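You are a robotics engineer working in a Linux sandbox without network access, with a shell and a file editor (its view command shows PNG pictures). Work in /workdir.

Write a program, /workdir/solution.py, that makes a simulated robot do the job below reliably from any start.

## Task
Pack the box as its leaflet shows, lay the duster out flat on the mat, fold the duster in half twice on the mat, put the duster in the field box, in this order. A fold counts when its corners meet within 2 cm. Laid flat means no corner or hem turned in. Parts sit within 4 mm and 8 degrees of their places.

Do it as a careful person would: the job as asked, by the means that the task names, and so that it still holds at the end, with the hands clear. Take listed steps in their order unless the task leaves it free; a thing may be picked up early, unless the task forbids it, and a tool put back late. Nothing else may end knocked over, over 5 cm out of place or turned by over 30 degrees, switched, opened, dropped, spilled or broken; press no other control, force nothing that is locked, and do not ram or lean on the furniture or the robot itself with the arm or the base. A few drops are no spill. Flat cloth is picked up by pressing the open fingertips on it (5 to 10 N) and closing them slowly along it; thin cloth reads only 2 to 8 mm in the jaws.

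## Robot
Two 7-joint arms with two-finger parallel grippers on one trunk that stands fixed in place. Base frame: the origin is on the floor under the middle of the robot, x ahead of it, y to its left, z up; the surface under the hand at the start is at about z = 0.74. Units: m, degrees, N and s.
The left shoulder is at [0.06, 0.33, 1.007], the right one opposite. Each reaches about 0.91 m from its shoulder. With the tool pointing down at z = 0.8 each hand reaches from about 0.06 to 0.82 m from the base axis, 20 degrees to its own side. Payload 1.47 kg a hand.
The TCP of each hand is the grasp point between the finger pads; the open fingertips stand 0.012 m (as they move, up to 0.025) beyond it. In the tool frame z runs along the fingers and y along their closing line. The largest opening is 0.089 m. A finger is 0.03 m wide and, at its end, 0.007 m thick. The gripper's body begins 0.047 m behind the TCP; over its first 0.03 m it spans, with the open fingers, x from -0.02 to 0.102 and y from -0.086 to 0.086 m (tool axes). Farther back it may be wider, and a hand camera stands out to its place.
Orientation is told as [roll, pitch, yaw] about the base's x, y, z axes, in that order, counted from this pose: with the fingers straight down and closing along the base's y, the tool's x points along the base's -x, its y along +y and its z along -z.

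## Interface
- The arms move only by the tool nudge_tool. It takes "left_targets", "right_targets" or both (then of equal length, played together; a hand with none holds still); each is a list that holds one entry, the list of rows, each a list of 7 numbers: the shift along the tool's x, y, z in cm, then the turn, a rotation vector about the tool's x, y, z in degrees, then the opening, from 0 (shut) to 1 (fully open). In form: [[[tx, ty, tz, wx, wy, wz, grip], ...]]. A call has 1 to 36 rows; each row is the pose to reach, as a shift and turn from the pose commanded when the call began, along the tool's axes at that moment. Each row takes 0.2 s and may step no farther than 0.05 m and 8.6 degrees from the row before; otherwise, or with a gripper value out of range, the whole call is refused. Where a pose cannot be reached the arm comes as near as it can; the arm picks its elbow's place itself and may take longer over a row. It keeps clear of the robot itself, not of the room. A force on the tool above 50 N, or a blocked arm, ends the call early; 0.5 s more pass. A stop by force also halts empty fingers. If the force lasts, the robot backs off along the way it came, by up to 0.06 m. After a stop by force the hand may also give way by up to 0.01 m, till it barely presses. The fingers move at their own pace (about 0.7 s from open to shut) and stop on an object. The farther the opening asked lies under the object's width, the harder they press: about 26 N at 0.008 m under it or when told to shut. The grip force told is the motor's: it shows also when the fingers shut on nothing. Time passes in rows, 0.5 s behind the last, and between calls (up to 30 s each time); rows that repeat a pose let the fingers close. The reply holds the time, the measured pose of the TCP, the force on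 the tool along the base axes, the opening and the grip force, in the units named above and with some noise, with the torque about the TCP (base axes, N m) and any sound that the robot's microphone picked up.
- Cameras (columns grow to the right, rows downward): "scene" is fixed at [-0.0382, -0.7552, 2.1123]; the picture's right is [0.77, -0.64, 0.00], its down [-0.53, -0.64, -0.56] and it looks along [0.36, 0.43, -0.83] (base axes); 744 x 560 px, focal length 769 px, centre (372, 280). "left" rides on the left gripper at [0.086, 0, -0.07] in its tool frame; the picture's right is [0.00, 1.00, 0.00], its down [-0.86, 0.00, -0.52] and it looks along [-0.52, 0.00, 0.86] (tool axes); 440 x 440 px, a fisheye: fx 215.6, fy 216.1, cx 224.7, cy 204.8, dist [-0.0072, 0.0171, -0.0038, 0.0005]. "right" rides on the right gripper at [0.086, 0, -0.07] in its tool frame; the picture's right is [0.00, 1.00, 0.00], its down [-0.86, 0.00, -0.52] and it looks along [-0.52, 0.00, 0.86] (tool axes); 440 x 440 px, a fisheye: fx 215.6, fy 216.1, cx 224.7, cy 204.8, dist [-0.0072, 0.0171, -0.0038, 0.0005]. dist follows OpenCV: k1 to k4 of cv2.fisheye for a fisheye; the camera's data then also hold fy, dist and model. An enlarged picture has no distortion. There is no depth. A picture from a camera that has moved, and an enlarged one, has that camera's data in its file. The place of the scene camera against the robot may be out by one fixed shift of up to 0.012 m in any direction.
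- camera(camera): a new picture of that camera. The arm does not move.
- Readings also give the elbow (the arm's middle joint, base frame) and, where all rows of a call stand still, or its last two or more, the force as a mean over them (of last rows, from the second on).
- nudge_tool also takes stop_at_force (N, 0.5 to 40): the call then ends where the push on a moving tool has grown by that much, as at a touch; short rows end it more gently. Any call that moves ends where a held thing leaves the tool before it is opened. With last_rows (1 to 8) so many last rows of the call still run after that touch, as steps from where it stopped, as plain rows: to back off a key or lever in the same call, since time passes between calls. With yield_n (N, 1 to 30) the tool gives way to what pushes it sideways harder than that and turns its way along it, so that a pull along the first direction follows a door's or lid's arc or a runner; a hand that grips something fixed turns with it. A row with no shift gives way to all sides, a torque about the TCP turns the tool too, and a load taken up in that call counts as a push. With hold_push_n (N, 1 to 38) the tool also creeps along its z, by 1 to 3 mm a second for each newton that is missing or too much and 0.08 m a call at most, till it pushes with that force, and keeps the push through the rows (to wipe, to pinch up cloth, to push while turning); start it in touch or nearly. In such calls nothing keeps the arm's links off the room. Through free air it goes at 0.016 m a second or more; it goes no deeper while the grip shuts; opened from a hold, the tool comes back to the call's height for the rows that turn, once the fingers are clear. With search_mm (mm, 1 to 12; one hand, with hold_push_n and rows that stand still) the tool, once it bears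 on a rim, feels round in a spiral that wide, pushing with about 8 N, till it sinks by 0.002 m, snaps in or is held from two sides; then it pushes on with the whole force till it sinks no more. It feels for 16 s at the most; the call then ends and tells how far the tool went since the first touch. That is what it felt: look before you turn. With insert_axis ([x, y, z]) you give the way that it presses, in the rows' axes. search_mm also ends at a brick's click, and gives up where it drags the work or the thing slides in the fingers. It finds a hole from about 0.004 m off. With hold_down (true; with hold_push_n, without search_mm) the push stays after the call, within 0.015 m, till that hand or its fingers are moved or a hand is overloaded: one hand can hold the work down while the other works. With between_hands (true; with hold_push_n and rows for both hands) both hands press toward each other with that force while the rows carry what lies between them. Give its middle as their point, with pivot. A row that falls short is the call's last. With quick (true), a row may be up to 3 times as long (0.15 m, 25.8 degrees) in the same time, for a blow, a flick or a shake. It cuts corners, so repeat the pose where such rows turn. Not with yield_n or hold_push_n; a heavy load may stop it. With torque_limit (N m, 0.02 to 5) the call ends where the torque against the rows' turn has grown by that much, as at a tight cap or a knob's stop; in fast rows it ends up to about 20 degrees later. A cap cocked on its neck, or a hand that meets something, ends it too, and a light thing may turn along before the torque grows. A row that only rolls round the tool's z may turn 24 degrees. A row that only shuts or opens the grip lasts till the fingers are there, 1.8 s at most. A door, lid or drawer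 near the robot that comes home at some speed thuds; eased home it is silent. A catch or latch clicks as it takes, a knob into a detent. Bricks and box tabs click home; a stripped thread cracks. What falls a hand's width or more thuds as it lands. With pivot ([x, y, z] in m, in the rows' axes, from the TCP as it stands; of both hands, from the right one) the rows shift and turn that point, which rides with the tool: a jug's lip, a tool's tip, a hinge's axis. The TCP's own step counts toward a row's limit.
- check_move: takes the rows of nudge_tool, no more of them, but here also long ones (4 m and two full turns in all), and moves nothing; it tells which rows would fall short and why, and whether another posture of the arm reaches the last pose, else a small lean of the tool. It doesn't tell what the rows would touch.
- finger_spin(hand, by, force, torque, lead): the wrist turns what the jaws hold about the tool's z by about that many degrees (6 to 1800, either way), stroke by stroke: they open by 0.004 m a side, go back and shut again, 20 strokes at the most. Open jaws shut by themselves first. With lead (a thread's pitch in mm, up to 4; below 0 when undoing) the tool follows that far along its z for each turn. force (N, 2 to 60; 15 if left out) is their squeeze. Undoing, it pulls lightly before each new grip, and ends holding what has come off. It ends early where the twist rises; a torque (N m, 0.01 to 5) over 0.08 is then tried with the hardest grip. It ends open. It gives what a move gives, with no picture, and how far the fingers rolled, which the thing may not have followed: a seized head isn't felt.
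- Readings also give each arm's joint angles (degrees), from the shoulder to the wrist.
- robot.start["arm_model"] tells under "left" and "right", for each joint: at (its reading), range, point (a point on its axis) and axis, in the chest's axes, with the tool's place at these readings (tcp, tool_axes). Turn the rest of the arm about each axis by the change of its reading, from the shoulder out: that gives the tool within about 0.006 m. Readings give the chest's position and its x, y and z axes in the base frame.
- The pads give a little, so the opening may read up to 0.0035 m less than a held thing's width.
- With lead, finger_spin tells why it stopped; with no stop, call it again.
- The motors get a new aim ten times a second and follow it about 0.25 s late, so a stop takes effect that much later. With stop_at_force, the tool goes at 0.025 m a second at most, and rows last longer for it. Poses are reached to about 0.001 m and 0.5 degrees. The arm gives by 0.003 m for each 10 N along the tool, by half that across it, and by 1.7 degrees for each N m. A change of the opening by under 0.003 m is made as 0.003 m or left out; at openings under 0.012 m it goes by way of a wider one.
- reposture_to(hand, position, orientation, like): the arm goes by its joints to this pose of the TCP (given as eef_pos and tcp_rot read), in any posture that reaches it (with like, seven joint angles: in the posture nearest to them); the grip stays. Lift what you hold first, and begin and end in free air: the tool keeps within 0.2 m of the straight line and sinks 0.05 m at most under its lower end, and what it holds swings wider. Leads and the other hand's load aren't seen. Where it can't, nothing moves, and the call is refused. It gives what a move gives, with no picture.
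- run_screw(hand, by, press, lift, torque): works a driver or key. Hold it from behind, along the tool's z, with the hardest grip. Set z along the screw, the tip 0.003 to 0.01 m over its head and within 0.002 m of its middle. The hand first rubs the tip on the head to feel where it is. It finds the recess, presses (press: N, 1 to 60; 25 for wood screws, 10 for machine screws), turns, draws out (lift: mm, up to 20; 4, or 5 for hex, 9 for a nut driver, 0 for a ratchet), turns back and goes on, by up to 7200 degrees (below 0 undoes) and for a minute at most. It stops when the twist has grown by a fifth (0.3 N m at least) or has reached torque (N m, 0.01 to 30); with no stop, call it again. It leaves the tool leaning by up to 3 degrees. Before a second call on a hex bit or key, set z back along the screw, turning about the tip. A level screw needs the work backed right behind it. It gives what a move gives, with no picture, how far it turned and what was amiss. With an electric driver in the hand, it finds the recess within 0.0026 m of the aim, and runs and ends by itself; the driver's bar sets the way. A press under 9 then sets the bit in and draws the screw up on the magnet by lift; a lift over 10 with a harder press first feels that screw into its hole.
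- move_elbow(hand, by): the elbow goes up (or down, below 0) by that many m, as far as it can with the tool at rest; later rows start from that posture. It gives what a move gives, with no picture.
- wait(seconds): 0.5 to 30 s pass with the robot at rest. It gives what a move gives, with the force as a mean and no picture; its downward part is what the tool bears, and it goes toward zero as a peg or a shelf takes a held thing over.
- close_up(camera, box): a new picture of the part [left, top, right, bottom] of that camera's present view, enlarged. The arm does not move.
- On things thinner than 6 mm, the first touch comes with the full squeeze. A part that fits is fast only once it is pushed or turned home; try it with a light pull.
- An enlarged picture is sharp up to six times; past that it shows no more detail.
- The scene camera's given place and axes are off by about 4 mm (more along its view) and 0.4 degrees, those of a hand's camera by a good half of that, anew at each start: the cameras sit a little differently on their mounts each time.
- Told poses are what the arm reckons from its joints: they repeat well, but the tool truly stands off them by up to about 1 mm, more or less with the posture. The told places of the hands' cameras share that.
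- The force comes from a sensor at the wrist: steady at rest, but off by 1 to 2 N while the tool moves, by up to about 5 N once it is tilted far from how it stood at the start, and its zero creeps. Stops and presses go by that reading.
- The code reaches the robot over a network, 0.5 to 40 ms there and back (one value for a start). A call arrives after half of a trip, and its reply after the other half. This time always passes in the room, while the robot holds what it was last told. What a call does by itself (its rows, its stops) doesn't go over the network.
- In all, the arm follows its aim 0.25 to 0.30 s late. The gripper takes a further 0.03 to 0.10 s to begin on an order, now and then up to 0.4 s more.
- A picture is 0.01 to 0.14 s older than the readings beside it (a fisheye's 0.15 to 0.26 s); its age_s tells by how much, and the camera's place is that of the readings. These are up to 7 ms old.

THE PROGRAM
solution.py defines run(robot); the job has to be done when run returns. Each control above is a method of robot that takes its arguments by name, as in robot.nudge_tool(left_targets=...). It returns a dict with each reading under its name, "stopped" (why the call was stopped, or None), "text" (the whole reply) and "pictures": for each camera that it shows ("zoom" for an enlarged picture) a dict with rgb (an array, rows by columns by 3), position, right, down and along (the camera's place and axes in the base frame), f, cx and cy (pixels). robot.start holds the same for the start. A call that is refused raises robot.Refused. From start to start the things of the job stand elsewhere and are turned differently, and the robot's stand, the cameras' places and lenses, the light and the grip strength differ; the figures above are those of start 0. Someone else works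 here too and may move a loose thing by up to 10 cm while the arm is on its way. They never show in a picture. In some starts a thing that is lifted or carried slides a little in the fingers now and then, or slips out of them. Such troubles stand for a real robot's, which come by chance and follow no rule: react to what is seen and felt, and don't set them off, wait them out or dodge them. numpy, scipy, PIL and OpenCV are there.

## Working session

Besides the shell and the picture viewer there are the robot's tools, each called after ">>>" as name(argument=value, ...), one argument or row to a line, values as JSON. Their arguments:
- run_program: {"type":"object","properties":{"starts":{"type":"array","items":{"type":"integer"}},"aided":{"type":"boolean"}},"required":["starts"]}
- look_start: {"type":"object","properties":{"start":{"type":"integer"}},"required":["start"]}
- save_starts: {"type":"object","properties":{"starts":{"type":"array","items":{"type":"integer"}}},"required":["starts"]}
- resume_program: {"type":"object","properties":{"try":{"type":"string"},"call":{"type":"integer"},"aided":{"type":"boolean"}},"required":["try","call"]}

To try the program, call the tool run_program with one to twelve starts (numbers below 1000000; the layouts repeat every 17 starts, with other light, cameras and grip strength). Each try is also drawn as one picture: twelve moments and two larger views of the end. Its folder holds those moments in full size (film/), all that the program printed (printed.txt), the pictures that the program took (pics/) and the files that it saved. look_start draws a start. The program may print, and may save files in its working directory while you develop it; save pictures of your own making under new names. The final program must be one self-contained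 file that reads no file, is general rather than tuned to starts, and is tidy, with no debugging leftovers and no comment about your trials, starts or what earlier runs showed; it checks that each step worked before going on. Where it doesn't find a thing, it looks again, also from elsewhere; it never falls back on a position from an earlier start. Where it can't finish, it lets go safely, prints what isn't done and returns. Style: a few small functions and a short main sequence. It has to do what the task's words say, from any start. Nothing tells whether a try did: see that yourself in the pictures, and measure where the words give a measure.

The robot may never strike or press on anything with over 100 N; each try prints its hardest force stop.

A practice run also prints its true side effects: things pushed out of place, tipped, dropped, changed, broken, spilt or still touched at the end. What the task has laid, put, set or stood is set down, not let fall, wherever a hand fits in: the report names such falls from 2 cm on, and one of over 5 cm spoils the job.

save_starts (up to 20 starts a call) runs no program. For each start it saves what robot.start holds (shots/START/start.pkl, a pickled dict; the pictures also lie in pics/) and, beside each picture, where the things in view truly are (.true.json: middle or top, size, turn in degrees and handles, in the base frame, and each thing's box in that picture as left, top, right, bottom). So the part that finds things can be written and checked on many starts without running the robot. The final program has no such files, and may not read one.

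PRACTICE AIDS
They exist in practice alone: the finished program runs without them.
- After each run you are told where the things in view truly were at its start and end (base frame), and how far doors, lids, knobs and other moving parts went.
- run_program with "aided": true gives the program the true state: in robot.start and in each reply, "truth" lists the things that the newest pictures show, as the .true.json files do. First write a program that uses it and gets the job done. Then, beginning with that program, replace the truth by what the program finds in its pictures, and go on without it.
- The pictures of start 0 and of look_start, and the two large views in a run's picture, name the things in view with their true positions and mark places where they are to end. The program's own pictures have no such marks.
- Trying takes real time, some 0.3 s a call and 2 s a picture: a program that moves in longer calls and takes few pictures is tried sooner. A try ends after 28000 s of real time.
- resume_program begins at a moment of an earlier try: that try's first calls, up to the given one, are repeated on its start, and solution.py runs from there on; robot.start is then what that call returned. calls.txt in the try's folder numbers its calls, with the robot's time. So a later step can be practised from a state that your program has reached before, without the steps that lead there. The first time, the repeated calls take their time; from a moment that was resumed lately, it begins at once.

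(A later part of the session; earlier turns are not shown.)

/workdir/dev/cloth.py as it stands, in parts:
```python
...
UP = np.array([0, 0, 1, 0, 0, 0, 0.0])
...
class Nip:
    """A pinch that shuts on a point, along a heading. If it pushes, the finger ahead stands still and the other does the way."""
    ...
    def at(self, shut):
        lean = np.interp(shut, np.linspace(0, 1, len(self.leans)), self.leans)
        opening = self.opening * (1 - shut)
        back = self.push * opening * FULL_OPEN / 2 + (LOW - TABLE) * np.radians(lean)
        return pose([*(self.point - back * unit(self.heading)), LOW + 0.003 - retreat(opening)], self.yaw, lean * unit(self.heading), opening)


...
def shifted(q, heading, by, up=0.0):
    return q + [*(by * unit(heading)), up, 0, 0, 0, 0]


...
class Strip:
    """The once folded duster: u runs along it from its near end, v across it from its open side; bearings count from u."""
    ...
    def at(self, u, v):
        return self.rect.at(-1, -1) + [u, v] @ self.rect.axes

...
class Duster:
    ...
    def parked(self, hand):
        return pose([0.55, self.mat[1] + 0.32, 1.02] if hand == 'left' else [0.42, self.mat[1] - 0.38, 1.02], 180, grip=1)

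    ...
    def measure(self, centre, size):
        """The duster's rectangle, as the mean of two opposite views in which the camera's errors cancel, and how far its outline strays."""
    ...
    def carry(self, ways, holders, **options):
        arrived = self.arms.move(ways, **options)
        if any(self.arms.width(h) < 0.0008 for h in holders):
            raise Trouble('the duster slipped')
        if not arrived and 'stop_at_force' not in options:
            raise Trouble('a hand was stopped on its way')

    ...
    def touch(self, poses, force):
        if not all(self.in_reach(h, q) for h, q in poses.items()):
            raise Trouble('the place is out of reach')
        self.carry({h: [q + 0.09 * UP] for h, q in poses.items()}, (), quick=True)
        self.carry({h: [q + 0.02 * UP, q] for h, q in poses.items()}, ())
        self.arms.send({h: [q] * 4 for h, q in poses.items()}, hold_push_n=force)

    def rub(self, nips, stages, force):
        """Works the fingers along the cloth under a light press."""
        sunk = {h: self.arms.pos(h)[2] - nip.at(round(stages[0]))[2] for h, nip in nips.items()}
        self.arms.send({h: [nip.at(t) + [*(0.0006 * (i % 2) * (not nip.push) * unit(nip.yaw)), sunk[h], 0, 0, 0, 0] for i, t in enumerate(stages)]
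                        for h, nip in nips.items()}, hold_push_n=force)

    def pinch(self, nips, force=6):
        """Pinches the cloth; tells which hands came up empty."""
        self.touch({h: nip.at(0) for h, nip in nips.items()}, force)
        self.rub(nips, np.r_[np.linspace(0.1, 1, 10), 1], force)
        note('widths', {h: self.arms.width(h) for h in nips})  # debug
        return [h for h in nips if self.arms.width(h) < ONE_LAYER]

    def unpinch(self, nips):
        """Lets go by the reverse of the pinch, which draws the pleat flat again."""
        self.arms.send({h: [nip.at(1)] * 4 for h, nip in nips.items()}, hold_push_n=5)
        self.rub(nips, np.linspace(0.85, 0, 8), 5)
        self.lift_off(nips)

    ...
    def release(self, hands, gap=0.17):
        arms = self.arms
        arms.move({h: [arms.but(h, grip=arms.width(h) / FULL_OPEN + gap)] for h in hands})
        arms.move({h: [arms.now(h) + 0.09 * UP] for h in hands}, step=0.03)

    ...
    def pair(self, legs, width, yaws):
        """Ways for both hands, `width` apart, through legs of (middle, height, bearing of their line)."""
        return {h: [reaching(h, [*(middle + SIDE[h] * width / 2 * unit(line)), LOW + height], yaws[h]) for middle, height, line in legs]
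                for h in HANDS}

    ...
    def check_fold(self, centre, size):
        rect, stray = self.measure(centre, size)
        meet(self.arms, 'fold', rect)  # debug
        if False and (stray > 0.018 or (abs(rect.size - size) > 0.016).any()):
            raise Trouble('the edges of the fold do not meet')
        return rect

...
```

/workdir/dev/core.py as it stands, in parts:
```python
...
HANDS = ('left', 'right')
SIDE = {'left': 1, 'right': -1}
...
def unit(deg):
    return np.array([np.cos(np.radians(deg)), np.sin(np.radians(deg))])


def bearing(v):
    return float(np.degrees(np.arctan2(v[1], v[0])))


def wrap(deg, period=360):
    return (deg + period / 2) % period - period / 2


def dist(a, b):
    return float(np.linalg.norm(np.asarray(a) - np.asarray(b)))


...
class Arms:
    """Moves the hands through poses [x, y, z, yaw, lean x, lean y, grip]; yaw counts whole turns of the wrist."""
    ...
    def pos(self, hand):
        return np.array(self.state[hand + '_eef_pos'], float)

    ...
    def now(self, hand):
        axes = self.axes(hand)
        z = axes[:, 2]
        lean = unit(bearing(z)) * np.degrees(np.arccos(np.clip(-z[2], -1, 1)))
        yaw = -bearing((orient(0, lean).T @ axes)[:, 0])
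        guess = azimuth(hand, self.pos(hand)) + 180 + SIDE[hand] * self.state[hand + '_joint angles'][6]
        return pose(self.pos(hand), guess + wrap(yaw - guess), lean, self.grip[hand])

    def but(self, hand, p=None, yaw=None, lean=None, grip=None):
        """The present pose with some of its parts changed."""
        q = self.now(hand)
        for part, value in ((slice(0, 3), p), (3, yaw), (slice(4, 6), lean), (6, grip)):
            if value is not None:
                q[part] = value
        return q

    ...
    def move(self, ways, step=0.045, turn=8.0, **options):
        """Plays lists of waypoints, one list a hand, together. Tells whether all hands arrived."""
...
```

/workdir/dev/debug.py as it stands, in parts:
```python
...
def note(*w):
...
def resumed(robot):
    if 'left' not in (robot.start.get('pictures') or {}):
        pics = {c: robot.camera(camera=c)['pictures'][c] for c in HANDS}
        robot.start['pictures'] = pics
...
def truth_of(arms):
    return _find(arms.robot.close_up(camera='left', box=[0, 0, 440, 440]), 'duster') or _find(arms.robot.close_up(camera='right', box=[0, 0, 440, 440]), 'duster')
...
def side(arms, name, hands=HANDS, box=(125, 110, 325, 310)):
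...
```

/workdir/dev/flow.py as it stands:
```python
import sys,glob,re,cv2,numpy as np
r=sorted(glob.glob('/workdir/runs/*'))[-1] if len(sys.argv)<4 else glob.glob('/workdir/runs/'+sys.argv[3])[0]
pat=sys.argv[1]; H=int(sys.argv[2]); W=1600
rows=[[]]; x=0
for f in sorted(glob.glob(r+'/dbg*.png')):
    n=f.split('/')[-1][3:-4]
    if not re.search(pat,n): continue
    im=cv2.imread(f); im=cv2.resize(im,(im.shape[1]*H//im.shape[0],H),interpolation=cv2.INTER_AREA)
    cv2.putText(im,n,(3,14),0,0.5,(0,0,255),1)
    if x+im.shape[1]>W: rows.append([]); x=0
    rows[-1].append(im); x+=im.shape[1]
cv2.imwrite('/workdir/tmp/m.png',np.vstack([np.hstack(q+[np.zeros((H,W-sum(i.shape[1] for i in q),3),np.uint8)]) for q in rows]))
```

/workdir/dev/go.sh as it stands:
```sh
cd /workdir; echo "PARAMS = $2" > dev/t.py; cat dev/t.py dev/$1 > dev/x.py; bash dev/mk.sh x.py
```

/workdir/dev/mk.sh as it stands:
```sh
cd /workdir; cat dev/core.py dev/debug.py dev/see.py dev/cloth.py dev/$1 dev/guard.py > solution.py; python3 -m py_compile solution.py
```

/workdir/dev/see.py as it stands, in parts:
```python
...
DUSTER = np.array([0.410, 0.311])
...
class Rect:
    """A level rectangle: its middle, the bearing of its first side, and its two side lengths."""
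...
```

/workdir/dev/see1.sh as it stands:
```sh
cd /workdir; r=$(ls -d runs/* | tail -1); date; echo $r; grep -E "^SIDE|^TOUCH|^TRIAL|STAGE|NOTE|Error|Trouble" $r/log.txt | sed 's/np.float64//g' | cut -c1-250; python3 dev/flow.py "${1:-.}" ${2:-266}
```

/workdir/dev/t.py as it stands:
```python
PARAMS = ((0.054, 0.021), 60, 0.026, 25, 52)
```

View /workdir/tmp/m.png

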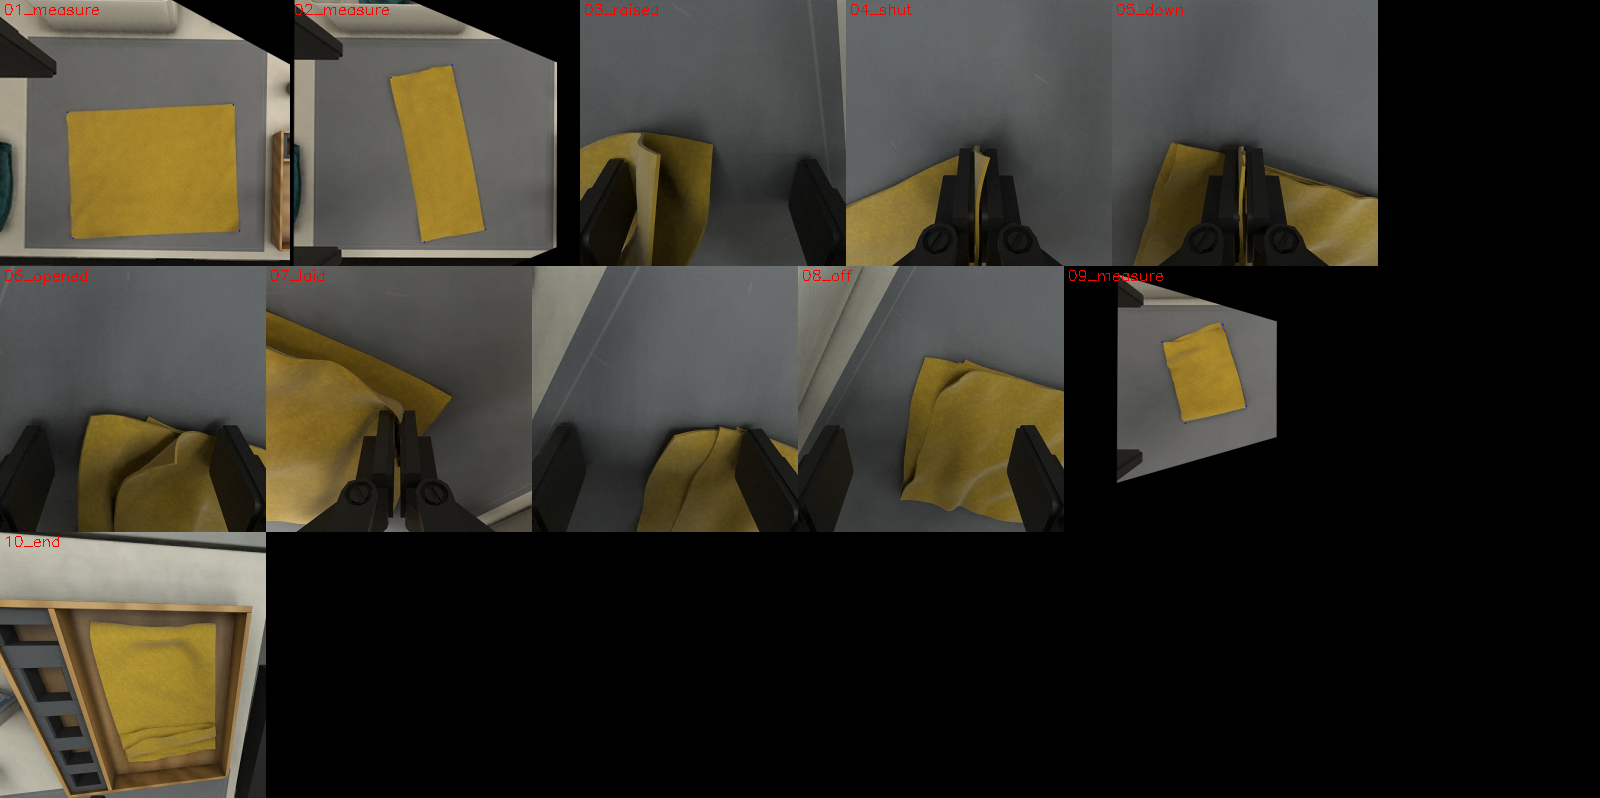

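```bash
cd /workdir; sed -i 's/"left joints allow", "right joints allow"/&/; s/'"'"'right joints allow'"'"'))/'"'"'right joints allow'"'"', '"'"'stops so far'"'"'))/' dev/debug.py; grep -v "stops so far: 1, the hardest at 50 N'\]" runs/038_start13/log.txt | sed 's/np.float64//g' | sed -n '1,22p' | sed -E 's/\] [0-9]+ rows l .* \| /] /' | cut -c1-260; echo; grep -v "stops so far: 1, the hardest at 50 N'\]" runs/038_start13/log.txt | tail -48 | grep -v picture | sed -E 's/ e \[[^]]*\]//g; s/\[[0-9]+s sim/[/' | cut -c1-230
```

```text
  [660s sim 140.9] r [0.42, -0.3561, 1.0198] [0.0, -0.5, -179.9] F [-0.1, -0.2, -0.3] w 0.0888 e [0.01, -0.45, 1.27] q7 17
  picture TRUTH [[0.244, 0.198, 0.747], [0.556, 0.22, 0.741], [0.584, -0.196, 0.741], [0.274, -0.205, 0.757]] open 0.99 top 0.757
SIDE flat [[0.244, 0.198, 0.747], [0.556, 0.22, 0.741], [0.584, -0.196, 0.741], [0.274, -0.205, 0.757]] diag 0.52 0.51
  [666s sim 143.5] r [0.4201, -0.356, 1.02] [0.1, -0.4, -179.9] F [0.1, -0.4, -0.5] w 0.0888 e [0.01, -0.45, 1.27] q7 17
  [669s sim 145.4] r [0.273, 0.179, 0.8471] [0.4, 0.0, 138.5] F [0.3, 0.2, 0.1] w 0.0 e [0.07, -0.16, 1.25] q7 97
  [672s sim 146.8] r [0.2563, 0.193, 0.7671] [-0.4, -0.1, 138.7] F [-0.3, -0.1, 0.3] w 0.0 e [0.07, -0.12, 1.22] q7 96
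  [681s sim 148.8] r [0.2574, 0.1934, 0.7651] [-0.3, -0.2, 139.2] F [-1.9, -3.0, 14.5] w 0.0 e [0.07, -0.12, 1.22] q7 95
  [684s sim 149.7] r [0.2567, 0.1908, 0.8452] [0.1, 0.0, 139.2] F [-0.1, -0.6, -0.6] w 0.0 e [0.07, -0.15, 1.25] q7 98
SIDE pressed 0 [0.24 0.2 ] [[0.243, 0.199, 0.746], [0.556, 0.22, 0.741], [0.584, -0.196, 0.741], [0.274, -0.205, 0.757]] diag 0.522 0.51
  [687s sim 151.3] r [0.257, 0.1913, 0.8465] [0.1, 0.0, 139.2] F [0.1, -0.5, -0.2] w 0.0 e [0.07, -0.15, 1.25] q7 98
  [691s sim 153.0] r [0.2911, -0.1844, 0.846] [-0.2, 0.3, -131.5] F [-0.3, -0.5, 0.0] w 0.0 e [0.05, -0.49, 1.26] q7 10
  [695s sim 154.4] r [0.281, -0.2, 0.7679] [0.1, -0.2, -131.3] F [0.0, -0.2, -0.1] w 0.0 e [0.09, -0.42, 1.29] q7 9
  [700s sim 155.6] r [0.2821, -0.1982, 0.766] [0.1, -0.1, -131.2] F [0.0, 0.5, 2.6] w 0.0 e [0.09, -0.4, 1.29] q7 8
  NOTE ['stops so far: 1, the hardest at 50 N', 'stopped in row 3 (right hand): the force on the tool passed its limit at 50 N (the readings are from after the stop); the commanded pose is now the me']
  [704s sim 156.6] r [0.282, -0.1982, 0.8552] [0.1, 0.3, -131.2] F [-0.3, -0.7, -0.1] w 0.0 e [0.03, -0.5, 1.25] q7 8
SIDE pressed 1 [ 0.27 -0.21] [[0.243, 0.199, 0.746], [0.556, 0.22, 0.741], [0.584, -0.196, 0.741], [0.274, -0.205, 0.757]] diag 0.522 0.51
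  [706s sim 157.4] r [0.2825, -0.1981, 0.856] [0.1, 0.1, -131.2] F [-0.3, -0.3, -0.4] w 0.0 e [0.03, -0.5, 1.25] q7 8
  [709s sim 159.1] r [0.5573, -0.1648, 0.8473] [-0.1, 0.1, -41.0] F [0.0, -0.3, -0.5] w 0.0 e [0.25, -0.43, 1.22] q7 -91
  [712s sim 160.4] r [0.5726, -0.1777, 0.7665] [0.2, -0.1, -41.5] F [-1.1, 0.2, 1.5] w 0.0 e [0.28, -0.43, 1.18] q7 -88
  [721s sim 162.4] r [0.5734, -0.1772, 0.7663] [-0.1, -0.2, -40.9] F [-4.5, -2.4, 15.8] w 0.0 e [0.28, -0.43, 1.18] q7 -89
  [724s sim 163.4] r [0.5722, -0.1785, 0.8487] [-0.2, -0.3, -41.0] F [-0.6, -0.5, -0.2] w 0.0 e [0.25, -0.43, 1.21] q7 -93
SIDE pressed 2 [ 0.58 -0.19] [[0.243, 0.199, 0.746], [0.556, 0.22, 0.741], [0.584, -0.197, 0.741], [0.274, -0.205, 0.757]] diag 0.523 0.51

widths {'left': 0.0028}
  [ 215.8] 6 rows l [0.3035, 0.0203, 0.8319] [-0.1, -25.1, -128.1] F [0.2, -0.2, 0.0] w 0.0028 q7 70 | r [0.4199, -0.3562, 1.0202] [-0.1, 0.1, 180.0] F [-0.4, -0.2, -0.4] w 0.0888 q7 25
  [ 217.8] 6 rows l [0.3033, 0.0205, 0.8317] [-0.2, -25.0, -128.1] F [0.2, -0.2, 0.1] w 0.0028 q7 70 | r [0.281, -0.0986, 0.8638] [0.1, 0.2, 81.6] F [-0.5, -0.2, 0.3] w 0.0812 q7 153
  [ 219.4] 5 rows l [0.3031, 0.0202, 0.8317] [-0.2, -25.0, -128.1] F [0.3, 0.0, 0.1] w 0.0028 q7 70 | r [0.2767, -0.0495, 0.762] [0.0, -0.1, 72.2] F [-0.3, 0.1, -0.2] w 0.0773 q7 154
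  [ 221.4] 4 rows l [0.3032, 0.0202, 0.8317] [-0.2, -25.0, -128.1] F [0.3, -0.1, -0.1] w 0.0028 q7 70 | r [0.2771, -0.0502, 0.7588] [-0.5, 0.0, 71.6] F [0.3, -1.9, 6.4] w 0.0757 q7 155
  [ 222.9] 5 rows l [0.3659, -0.0113, 0.8566] [0.2, -25.0, -116.2] F [-0.2, -0.9, -0.4] w 0.0028 q7 88 | r [0.2775, -0.0495, 0.759] [-0.5, -0.2, 71.6] F [1.1, -1.3, 6.4] w 0.0757 q7 155
SIDE raised {'left': 0.0028, 'right': 0.0757} [[0.675, -0.017, 0.741], [0.672, -0.02, 0.746], [0.278, -0.094, 0.774], [0.271, -0.069, 0.741]]
  [ 224.9] 7 rows l [0.366, -0.0108, 0.8567] [0.3, -25.0, -116.2] F [-0.1, -0.2, -0.3] w 0.0028 q7 88 | r [0.3032, -0.0594, 0.7674] [0.3, -0.2, 72.2] F [-0.5, 1.3, 4.5] w 0.0136 q7 149
  [ 226.7] 6 rows l [0.3658, -0.011, 0.8565] [0.3, -25.0, -116.2] F [-0.3, -0.6, -0.2] w 0.0028 q7 88 | r [0.2976, -0.0854, 0.7705] [0.4, 0.3, 71.7] F [0.5, 0.7, 0.2] w 0.0136 q7 152
  [ 227.6] 2 rows l [0.3662, -0.0108, 0.8567] [0.3, -25.0, -116.2] F [0.1, -0.3, 0.0] w 0.0028 q7 88 | r [0.3032, -0.0867, 0.7715] [-0.1, 0.1, 72.1] F [0.0, -0.1, 0.1] w 0.0028 q7 152
SIDE shut {'left': 0.0028, 'right': 0.0028} [[0.668, -0.02, 0.741], [0.666, -0.023, 0.746], [0.29, -0.117, 0.776], [0.296, -0.109, 0.764]]
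  [ 232.8] 23 rows l [0.6012, 0.0794, 0.8201] [-0.4, -29.7, -49.9] F [-0.1, -0.7, 0.0] w 0.0028 q7 93 | r [0.6325, -0.028, 0.7731] [-0.1, -0.3, 123.8] F [-0.3, 0.0, 0.2] w 0.0028 q7 69
SIDE down {'left': 0.0028, 'right': 0.0028} [[0.669, -0.019, 0.741], [0.666, -0.023, 0.744], [0.648, -0.052, 0.777], [0.646, -0.049, 0.766]]
  [ 234.0] 3 rows l [0.6007, 0.0798, 0.8198] [-0.3, -29.7, -49.9] F [0.1, -0.6, 0.1] w 0.0028 q7 93 | r [0.6325, -0.0283, 0.7717] [-0.1, -0.3, 123.8] F [-0.8, -0.4, 2.4] w 0.0028 q7 69
  [ 236.0] 7 rows l [0.6008, 0.0802, 0.8198] [-0.3, -29.7, -49.9] F [-0.1, -0.3, 0.1] w 0.0028 q7 93 | r [0.6638, -0.0074, 0.7626] [0.2, -0.2, 123.8] F [-0.3, 0.2, -0.1] w 0.0759 q7 72
SIDE opened {'left': 0.0028, 'right': 0.0759} [[0.668, -0.02, 0.741], [0.666, -0.024, 0.742], [0.691, -0.018, 0.751], [0.658, -0.028, 0.768]]
  [ 237.7] 6 rows l [0.6177, 0.0955, 0.7981] [0.2, -18.3, -50.2] F [0.0, -0.4, 0.1] w 0.0028 q7 106 | r [0.6908, 0.0061, 0.7714] [0.0, -0.2, 123.8] F [-0.4, 0.1, 0.2] w 0.0759 q7 75
  [ 239.5] 6 rows l [0.6173, 0.0953, 0.7983] [0.2, -18.3, -50.2] F [-0.1, -0.3, 0.1] w 0.0028 q7 106 | r [0.6898, 0.0067, 0.7584] [0.4, -0.2, 123.9] F [-3.3, -1.3, 11.2] w 0.0784 q7 75
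  [ 240.7] 3 rows l [0.6283, 0.1027, 0.7748] [0.1, -4.9, -49.8] F [0.2, -1.9, 1.1] w 0.0028 q7 118 | r [0.6894, 0.0068, 0.757] [0.4, -0.3, 123.8] F [-3.1, -0.4, 9.3] w 0.0784 q7 75
SIDE laid {'left': 0.0028, 'right': 0.0784} [[0.672, -0.017, 0.74], [0.67, -0.022, 0.741], [0.694, -0.008, 0.75], [0.679, -0.02, 0.745]]
  [ 242.1] 4 rows l [0.6375, 0.1207, 0.773] [0.1, -5.0, -49.7] F [-0.2, -0.1, 0.3] w 0.04 q7 116 | r [0.6913, 0.008, 0.7553] [-0.4, -0.1, 123.9] F [-2.4, -0.6, 10.3] w 0.0789 q7 75
  [ 243.4] 4 rows l [0.6479, 0.1397, 0.7772] [0.1, -5.1, -49.8] F [-0.2, -0.2, 0.3] w 0.04 q7 115 | r [0.6928, 0.009, 0.7548] [-0.8, 0.0, 124.0] F [-1.2, -0.2, 10.7] w 0.0784 q7 75
  [ 244.9] 2 rows l [0.6488, 0.1404, 0.8664] [0.1, -5.0, -49.8] F [0.1, -0.2, 0.4] w 0.04 q7 118 | r [0.6911, 0.007, 0.8353] [-0.2, 0.1, 123.8] F [-0.1, 0.0, -0.1] w 0.0757 q7 76
SIDE off {'left': 0.04, 'right': 0.0757} [[0.68, -0.012, 0.741], [0.678, -0.017, 0.742], [0.702, -0.002, 0.742], [0.68, -0.01, 0.765]]
  [ 247.1] 6 rows l [0.5597, 0.0779, 1.0052] [-0.3, 0.1, -90.2] F [0.0, -0.2, 0.2] w 0.0883 q7 96 | r [0.4206, -0.3565, 1.0198] [-0.2, 0.1, -179.7] F [-0.2, -0.4, -0.2] w 0.0872 q7 18
  [ 249.8] 9 rows l [0.5603, 0.0058, 1.004] [-0.2, -0.1, 108.1] F [-0.1, -0.2, 0.3] w 0.0883 q7 -49 | r [0.4205, -0.3564, 1.0207] [0.1, -0.1, 179.7] F [0.0, -0.2, -0.2] w 0.0872 q7 18
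  [ 250.7] 1 rows l [0.5602, -0.0011, 1.0047] [0.1, 0.3, 89.9] F [-0.1, -0.1, 0.2] w 0.0883 q7 -67 | r [0.4201, -0.3553, 1.0196] [0.1, -0.1, -179.8] F [0.0, -0.3, -0.1] w 0.0872 q7 18
measure [0.572 0.037] [0.574 0.036] [0.214 0.158] [0.211 0.157] 15.995675770137604 15.8889584789778 gaps [0.006 0.007 0.002 0.005] stray 0.00751747469573924
STAGE fold 251 s [0.212 0.158] d [5, 24, 24, 24, 28, 32] top 0.765 open 0.27
corners fold [[0.68, -0.012, 0.741], [0.678, -0.017, 0.742], [0.702, -0.002, 0.742], [0.68, -0.01, 0.765]]
  [ 252.3] 5 rows l [0.5492, 0.3444, 1.0206] [0.2, 0.1, -179.8] F [0.2, -0.3, 0.0] w 0.0883 q7 -4 | r [0.4199, -0.3558, 1.0197] [0.0, -0.1, -179.8] F [0.1, -0.5, -0.1] w 0.0872 q7 18
  [ 253.9] 5 rows l [0.5496, 0.3441, 1.0208] [0.0, 0.2, 179.9] F [0.3, 0.2, 0.4] w 0.0883 q7 -5 | r [0.4775, 0.0085, 0.8548] [0.2, 0.2, 105.8] F [-0.1, 0.0, 0.2] w 0.0492 q7 104
  [ 255.1] 3 rows l [0.5494, 0.3439, 1.0208] [0.0, 0.2, 179.9] F [0.0, -0.1, 0.5] w 0.0883 q7 -5 | r [0.4761, 0.0095, 0.7659] [0.0, -0.2, 105.8] F [-0.9, -0.2, 3.4] w 0.0488 q7 98
  [ 256.4] 4 rows l [0.5494, 0.3439, 1.0208] [0.0, 0.2, 179.9] F [-0.1, -0.1, 0.4] w 0.0883 q7 -5 | r [0.4785, 0.0102, 0.7641] [-0.8, -0.2, 105.9] F [0.4, 1.0, 6.5] w 0.0499 q7 98
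  [ 259.2] 11 rows l [0.5492, 0.3438, 1.0207] [0.0, 0.2, 179.9] F [-0.2, -0.1, 0.5] w 0.0883 q7 -5 | r [0.498, 0.0141, 0.7672] [0.7, 0.0, 105.9] F [-3.3, -1.8, 9.7] w 0.0048 q7 97
widths {'right': 0.0048}
  [ 267.1] 36 rows l [0.5495, 0.3438, 1.0205] [0.0, 0.2, 179.9] F [-0.3, -0.1, 0.4] w 0.0883 q7 -5 | r [0.3434, -0.3983, 0.8469] [1.6, 9.9, -171.8] F [-0.5, -0.1, -0.2] w 0.0037 q7 9
  [ 267.9] 1 rows l [0.5494, 0.344, 1.0205] [0.0, 0.2, 179.9] F [-0.3, -0.1, 0.4] w 0.0883 q7 -5 | r [0.3438, -0.4205, 0.8501] [1.6, 10.0, -171.7] F [-0.2, 0.2, -0.3] w 0.0037 q7 5
  [ 270.2] 9 rows l [0.5494, 0.344, 1.0205] [0.0, 0.2, 179.9] F [-0.3, -0.2, 0.2] w 0.0883 q7 -5 | r [0.3437, -0.5098, 0.7796] [1.5, 10.0, -171.8] F [0.1, -0.3, 3.2] w 0.0037 q7 -8
  [ 271.2] 1 rows l [0.5495, 0.3439, 1.0206] [0.0, 0.2, 179.9] F [-0.2, -0.2, 0.2] w 0.0883 q7 -5 | r [0.343, -0.5093, 0.7785] [1.2, 9.7, -171.9] F [-0.4, -0.1, 0.0] w 0.0189 q7 -9
  [ 272.5] 3 rows l [0.5495, 0.3437, 1.0206] [0.0, 0.2, 179.9] F [-0.4, -0.2, 0.1] w 0.0883 q7 -5 | r [0.3424, -0.5094, 0.8691] [1.3, 9.9, -171.9] F [-0.2, -0.1, -0.3] w 0.0189 q7 -10
  [ 274.3] 6 rows l [0.5494, 0.3439, 1.0206] [0.0, 0.2, 179.9] F [-0.1, -0.2, 0.2] w 0.0883 q7 -5 | r [0.3439, -0.4607, 0.9998] [12.4, -5.5, 89.3] F [-0.5, 0.4, -0.6] w 0.0888 q7 85
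STAGE stowed 274 s d [12, 25, 29, 41, 47, 59] top 0.769 open 0.24
corners stowed [[0.412, -0.325, 0.747], [0.415, -0.337, 0.75], [0.411, -0.362, 0.766], [0.417, -0.384, 0.754]]
```

```bash
cd /workdir; cat > dev/x13.py <<'E'


CAP = 999
def run(robot):
    resumed(robot)
    arms = Arms(robot)
    d = Duster(arms, [0.482, 0.024])
    rect, _ = d.measure(np.array([0.44, 0.073]), DUSTER * [1, 0.51])
    for force, opening in PARAMS:
        line = 90 + wrap(rect.angle, 180)
        ends = {h: rect.centre + SIDE[h] * (rect.size[1] / 2 - 0.014) * unit(line) for h in HANDS}
        nips = {h: Nip(ends[h], line + 90, line + 90 + 90 * SIDE[h], opening) for h in HANDS}
        d.pinch(nips, force)
        side(arms, 'pinched')
        if all(0.0035 < arms.width(h) < 0.007 for h in HANDS):
            break
        d.unpinch(nips)
        rect, _ = d.measure(rect.centre, rect.size)
    else:
        return
    yaws = {h: nip.yaw for h, nip in nips.items()}
    way = unit(line + 90)
    width = dist(arms.pos('left')[:2], arms.pos('right')[:2])
    def go(legs, name, **k):
        d.carry(d.pair([(rect.centre + s * way, z, line) for s, z in legs], width, yaws), HANDS, **k)
        side(arms, name, box=(90, 60, 360, 330))
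    go([(0, 0.1)], 'half', step=0.03)
    go([(0, 0.21), (-0.13, 0.21)], 'hang', step=0.03)
    go([(-0.13, 0.19), (-0.07, 0.16), (0, 0.08)], 'drag', step=0.025)
    go([(0.09, 0.02), (0.125, 0.007)], 'down', step=0.025)
    d.release(HANDS)
    side(arms, 'off', box=(90, 60, 360, 330))
    d.check_fold(rect.centre + 0.04 * way, DUSTER * 0.51)
E
bash dev/go.sh x13.py "((7, 0.5), (12, 0.5), (7, 0.72))"
```

```text
(no output)
```

>>> resume_program(
  try="020_start4",
  call=83,
  aided=true,
)

```text
start 4: the program ran to its end; ended at 219 s after 50 calls; force stops 0; side effects: none; picture: runs/039_start4/film.png
truly, at the start (base frame, m): flight pack middle [0.573, -0.399, 0.795], turned -76.0 degrees; flight pack middle [0.629, -0.392, 0.795], turned -90.0 degrees; glue bottle middle [0.649, -0.498, 0.791], turned 60.0 degrees; propeller tube middle [0.657, -0.307, 0.807], turned -171.0 degrees; cell checker middle [0.582, -0.488, 0.778], turned 131.0 degrees; duster middle [0.688, 0.021, 0.763], its own corners [[0.624, 0.107, 0.741], [0.597, 0.017, 0.748], [0.799, -0.068, 0.741], [0.64, 0.078, 0.784]], 18% lying open; mat top [0.482, 0.024, 0.74], turned -90.0 degrees; field box top [0.343, -0.421, 0.746], turned -90.0 degrees; field box middle [0.375, -0.421, 0.763], turned -90.0 degrees; field box leaflet middle [0.861, -0.318, 0.873], turned -95.0 degrees; teal t-shirt middle [0.881, 0.114, 0.779], its own corners (two of the hem, then the upper outer ends) [[0.8, 0.119, 0.746], [0.876, 0.137, 0.745], [0.897, 0.015, 0.745], [0.82, 0.187, 0.747]], the middle of its top edge [0.973, 0.061, 0.746], 17% lying open; laundry tub middle [0.872, 0.104, 0.782], turned -90.0 degrees; folded teal t-shirt middle [0.378, 0.461, 0.771], turned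 -89.0 degrees; folded teal t-shirt middle [0.376, 0.453, 0.75], turned -91.0 degrees
truly, at the end (base frame, m): flight pack middle [0.573, -0.399, 0.795], turned -76.0 degrees; flight pack middle [0.629, -0.392, 0.795], turned -90.0 degrees; glue bottle middle [0.649, -0.498, 0.791], turned 60.0 degrees; propeller tube middle [0.657, -0.307, 0.807], turned -171.0 degrees; cell checker middle [0.582, -0.488, 0.778], turned 131.0 degrees; duster middle [0.408, 0.092, 0.747], its own corners [[0.542, 0.09, 0.741], [0.528, 0.038, 0.742], [0.526, 0.031, 0.741], [0.443, 0.195, 0.742]], 33% lying open; mat top [0.482, 0.024, 0.74], turned -90.0 degrees; field box top [0.343, -0.421, 0.746], turned -90.0 degrees; field box middle [0.375, -0.421, 0.763], turned -90.0 degrees
```

```bash
cd /workdir; bash dev/see1.sh '.' 266; grep ^corners runs/039*/log.txt
```

```text
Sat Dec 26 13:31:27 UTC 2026
runs/039_start4
SIDE pinched {'left': 0.0027, 'right': 0.004} [[0.654, 0.071, 0.743], [0.648, 0.064, 0.747], [0.29, -0.069, 0.747], [0.287, -0.062, 0.741]]
SIDE pinched {'left': 0.0052, 'right': 0.0036} [[0.646, 0.076, 0.744], [0.64, 0.068, 0.748], [0.297, -0.071, 0.747], [0.294, -0.065, 0.741]]
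SIDE half {'left': 0.0024, 'right': 0.0027} [[0.616, 0.071, 0.742], [0.61, 0.062, 0.745], [0.329, -0.059, 0.746], [0.324, -0.048, 0.741]]
SIDE hang {'left': 0.0024, 'right': 0.0027} [[0.553, 0.084, 0.741], [0.597, 0.059, 0.754], [0.563, 0.04, 0.756], [0.501, 0.198, 0.741]]
SIDE drag {'left': 0.0024, 'right': 0.0027} [[0.553, 0.084, 0.741], [0.607, 0.054, 0.743], [0.593, 0.059, 0.742], [0.498, 0.197, 0.741]]
SIDE down {'left': 0.0024, 'right': 0.0032} [[0.542, 0.09, 0.741], [0.528, 0.038, 0.742], [0.526, 0.031, 0.741], [0.443, 0.195, 0.742]]
SIDE off {'left': 0.0176, 'right': 0.018} [[0.542, 0.09, 0.741], [0.528, 0.038, 0.742], [0.526, 0.031, 0.741], [0.443, 0.195, 0.742]]
STAGE fold 219 s [0.215 0.21 ] d [7, 53, 61, 144, 178, 183] top 0.769 open 0.33
corners fold [[0.542, 0.09, 0.741], [0.528, 0.038, 0.742], [0.526, 0.031, 0.741], [0.443, 0.195, 0.742]]
```

View /workdir/tmp/m.png

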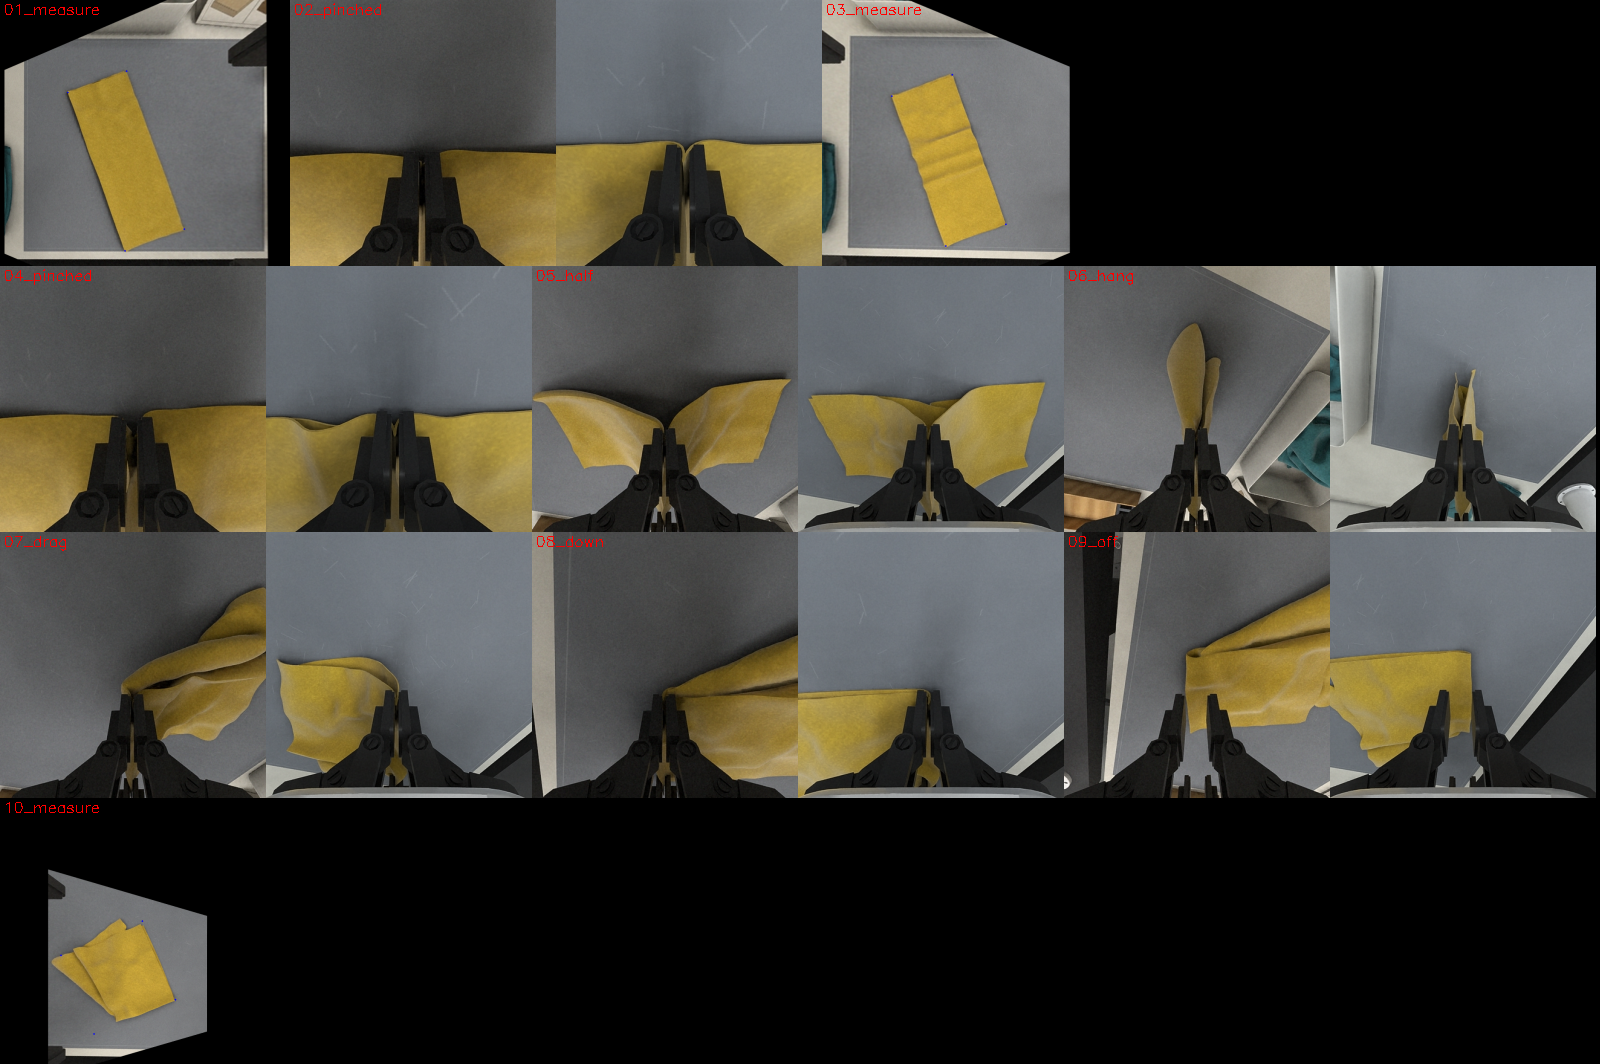

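```bash
cd /workdir; grep -E "TRUTH|widths" runs/039_start4/log.txt | uniq | head -8 | cut -c1-160; python3 - <<'E'
import cv2,glob,numpy as np
fs=sorted(glob.glob('/workdir/runs/039_start4/dbg*pinched*'))
ims=[cv2.resize(cv2.imread(f)[150:400,440+110:440+330],None,fx=3,fy=3,interpolation=cv2.INTER_CUBIC) for f in fs]
cv2.imwrite('/workdir/tmp/m.png',np.hstack(ims))
E
```

```text
  picture TRUTH [[0.665, 0.075, 0.742], [0.662, 0.071, 0.745], [0.273, -0.073, 0.745], [0.278, -0.066, 0.741]] open 0.51 top 0.752
widths {'left': 0.0027, 'right': 0.004}
  picture TRUTH [[0.654, 0.071, 0.743], [0.648, 0.064, 0.747], [0.286, -0.072, 0.747], [0.283, -0.065, 0.741]] open 0.49 top 0.759
widths {'left': 0.0052, 'right': 0.0036}
  picture TRUTH [[0.542, 0.09, 0.741], [0.528, 0.038, 0.742], [0.526, 0.031, 0.741], [0.443, 0.195, 0.742]] open 0.33 top 0.769
```

View /workdir/tmp/m.png

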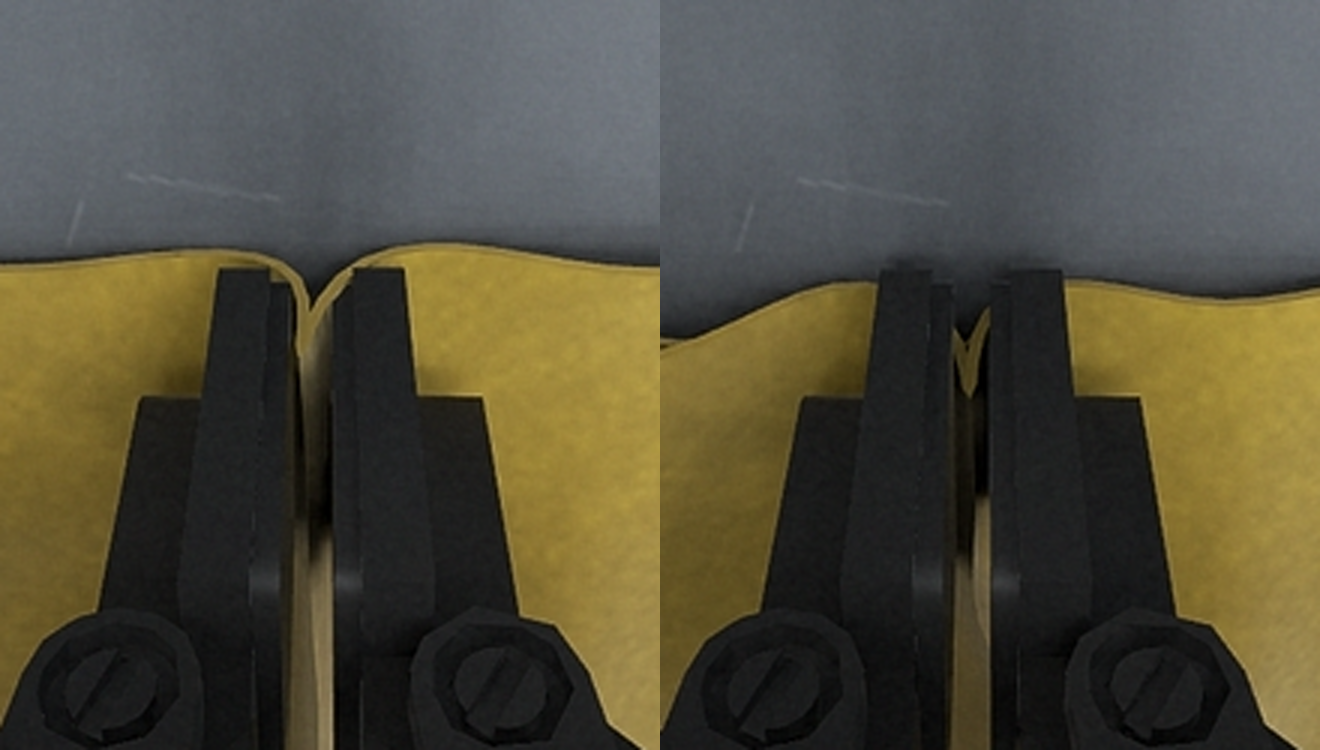

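```bash
cd /workdir; cat > dev/x14.py <<'E'


CAP = 999
def strip_now(arms):
    C = np.array(truth_of(arms)[0]['own_corners'])[:, :2]
    far, near = C[:2].mean(0), C[2:].mean(0)
    along = bearing(far - near)
    return Strip(Rect(*((far + near) / 2 + 0.0775 * unit(along + 90)), along, dist(far, near), 0.155))


def trial(d, du, lift, opening, force, mode):
    arms = d.arms
    s = strip_now(arms)
    u = s.length / 2 + du
    left = Nip(s.at(u, s.width - 0.016), s.along, s.along + 270)
    right = Nip(s.at(u, 0.014), s.along, s.along + 90, opening)
    if mode == 'scoop':
        arms.move({'left': [d.parked('left')]}, quick=True)
        d.pinch({'right': Nip(s.at(u, 0.03), s.along + 90, s.along + 180, 0.45, True)}, 6)
        side(arms, 'scooped', ['right'])
        arms.move({'right': [arms.now('right') + lift * UP]})
        note('SIDE held', arms.width('right'))
        arms.move({'right': [arms.but('right', grip=0.5), arms.but('right', grip=0.5) + 0.05 * UP]})
        d.touch({'right': right.at(0), 'left': left.at(0)}, force)
        side(arms, 'before', ['right'])
        d.rub({'right': right, 'left': left}, np.r_[np.linspace(0.1, 1, 10), 1], force)
    else:
        arms.move({'right': [right.at(0) + 0.09 * UP]}, quick=True)
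        d.pinch({'left': left}, 7)
        arms.move({'left': [shifted(arms.now('left'), s.along - 90, 0.15 * lift, lift)]}, step=0.02)
        d.touch({'right': right.at(0)}, force)
        side(arms, 'before', ['right'])
        d.rub({'right': right}, np.r_[np.linspace(0.1, 1, 10), 1], force)
    side(arms, 'pinched', ['right'])
    arms.move({'left': [left.at(1) + 0.08 * UP], 'right': [right.at(1) + 0.08 * UP]}, step=0.025)
    side(arms, 'half', ['right'])
    arms.move({'left': [left.at(1)], 'right': [right.at(1)]}, step=0.025)
    d.unpinch({'left': left, 'right': right})


def run(robot):
    resumed(robot)
    arms = Arms(robot)
    d = Duster(arms, [0.482, 0.024])
    for p in PARAMS:
        note('SIDE -----', p)
        trial(d, *p)
E
bash dev/go.sh x14.py "((0, 0.045, 0.5, 7, 'cone'), (0.11, 0.02, 0.55, 7, 'scoop'), (-0.1, 0.07, 0.75, 4, 'cone'))"
```

```text
(no output)
```

>>> resume_program(
  try="020_start4",
  call=83,
  aided=true,
)

```text
start 4: the program ran to its end; ended at 162 s after 5 calls; force stops 0; side effects: none; picture: runs/040_start4/film.png
truly, at the start (base frame, m): flight pack middle [0.573, -0.399, 0.795], turned -76.0 degrees; flight pack middle [0.629, -0.392, 0.795], turned -90.0 degrees; glue bottle middle [0.649, -0.498, 0.791], turned 60.0 degrees; propeller tube middle [0.657, -0.307, 0.807], turned -171.0 degrees; cell checker middle [0.582, -0.488, 0.778], turned 131.0 degrees; duster middle [0.688, 0.021, 0.763], its own corners [[0.624, 0.107, 0.741], [0.597, 0.017, 0.748], [0.799, -0.068, 0.741], [0.64, 0.078, 0.784]], 18% lying open; mat top [0.482, 0.024, 0.74], turned -90.0 degrees; field box top [0.343, -0.421, 0.746], turned -90.0 degrees; field box middle [0.375, -0.421, 0.763], turned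 -90.0 degrees; field box leaflet middle [0.861, -0.318, 0.873], turned -95.0 degrees; teal t-shirt middle [0.881, 0.114, 0.779], its own corners (two of the hem, then the upper outer ends) [[0.8, 0.119, 0.746], [0.876, 0.137, 0.745], [0.897, 0.015, 0.745], [0.82, 0.187, 0.747]], the middle of its top edge [0.973, 0.061, 0.746], 17% lying open; laundry tub middle [0.872, 0.104, 0.782], turned -90.0 degrees; folded teal t-shirt middle [0.378, 0.461, 0.771], turned -89.0 degrees; folded teal t-shirt middle [0.376, 0.453, 0.75], turned -91.0 degrees
truly, at the end (base frame, m): propeller tube middle [0.657, -0.307, 0.807], turned -171.0 degrees; duster middle [0.444, 0.071, 0.743], its own corners [[0.665, 0.075, 0.742], [0.662, 0.071, 0.745], [0.273, -0.073, 0.745], [0.278, -0.066, 0.741]], 51% lying open; mat top [0.482, 0.024, 0.74], turned -90.0 degrees; field box top [0.343, -0.421, 0.746], turned -90.0 degrees; field box middle [0.375, -0.421, 0.763], turned -90.0 degrees
EXC <run_path>.Trouble: a hand was stopped on its way
```

```bash
cd /workdir; bash dev/see1.sh '.' 400
```

```text
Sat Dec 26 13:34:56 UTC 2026
runs/040_start4
SIDE ----- (0, 0.045, 0.5, 7, 'cone')
  NOTE ['right hand out of reach, approached as far as the arm can: row 4 (row 4: the arm would meet the other arm; short by 0.045 m and 8.0 degrees)']
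  NOTE ['left hand out of reach, approached as far as the arm can: row 1 (row 1: the arm would meet the other arm; short by 0.02 m and 15.0 degrees)']
    raise Trouble('a hand was stopped on its way')
<run_path>.Trouble: a hand was stopped on its way
```

View /workdir/tmp/m.png

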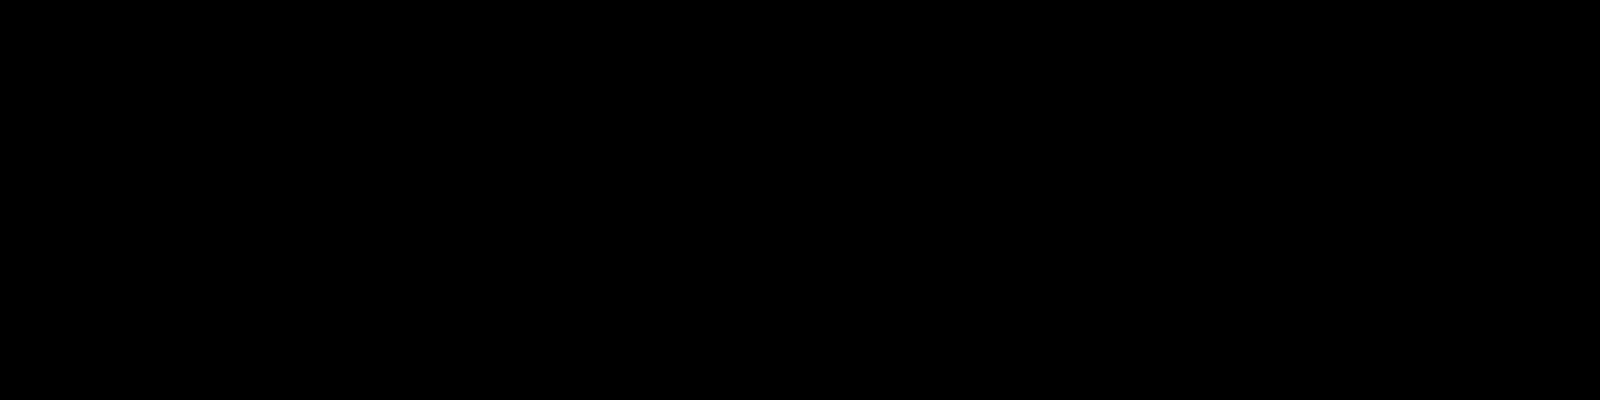

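```bash
cd /workdir; sed -i "s/arms.move({'right': \[right.at(0) + 0.09 \* UP\]}, quick=True)/arms.move({'left': [left.at(0) + 0.09 * UP]}, quick=True); arms.move({'right': [right.at(0) + 0.09 * UP]}, quick=True)/" dev/x14.py; sed -i "s/^def trial(d, du, lift, opening, force, mode):/&\n    d.arms.move({'right': [d.arms.now('right') + [0, -0.06, 0, 0, 0, 0, 0]]}, quick=True)/" dev/x14.py; bash dev/go.sh x14.py "((0, 0.045, 0.5, 7, 'cone'), (0.11, 0.02, 0.55, 7, 'scoop'), (-0.1, 0.07, 0.75, 4, 'cone'))"
```

```text
(no output)
```

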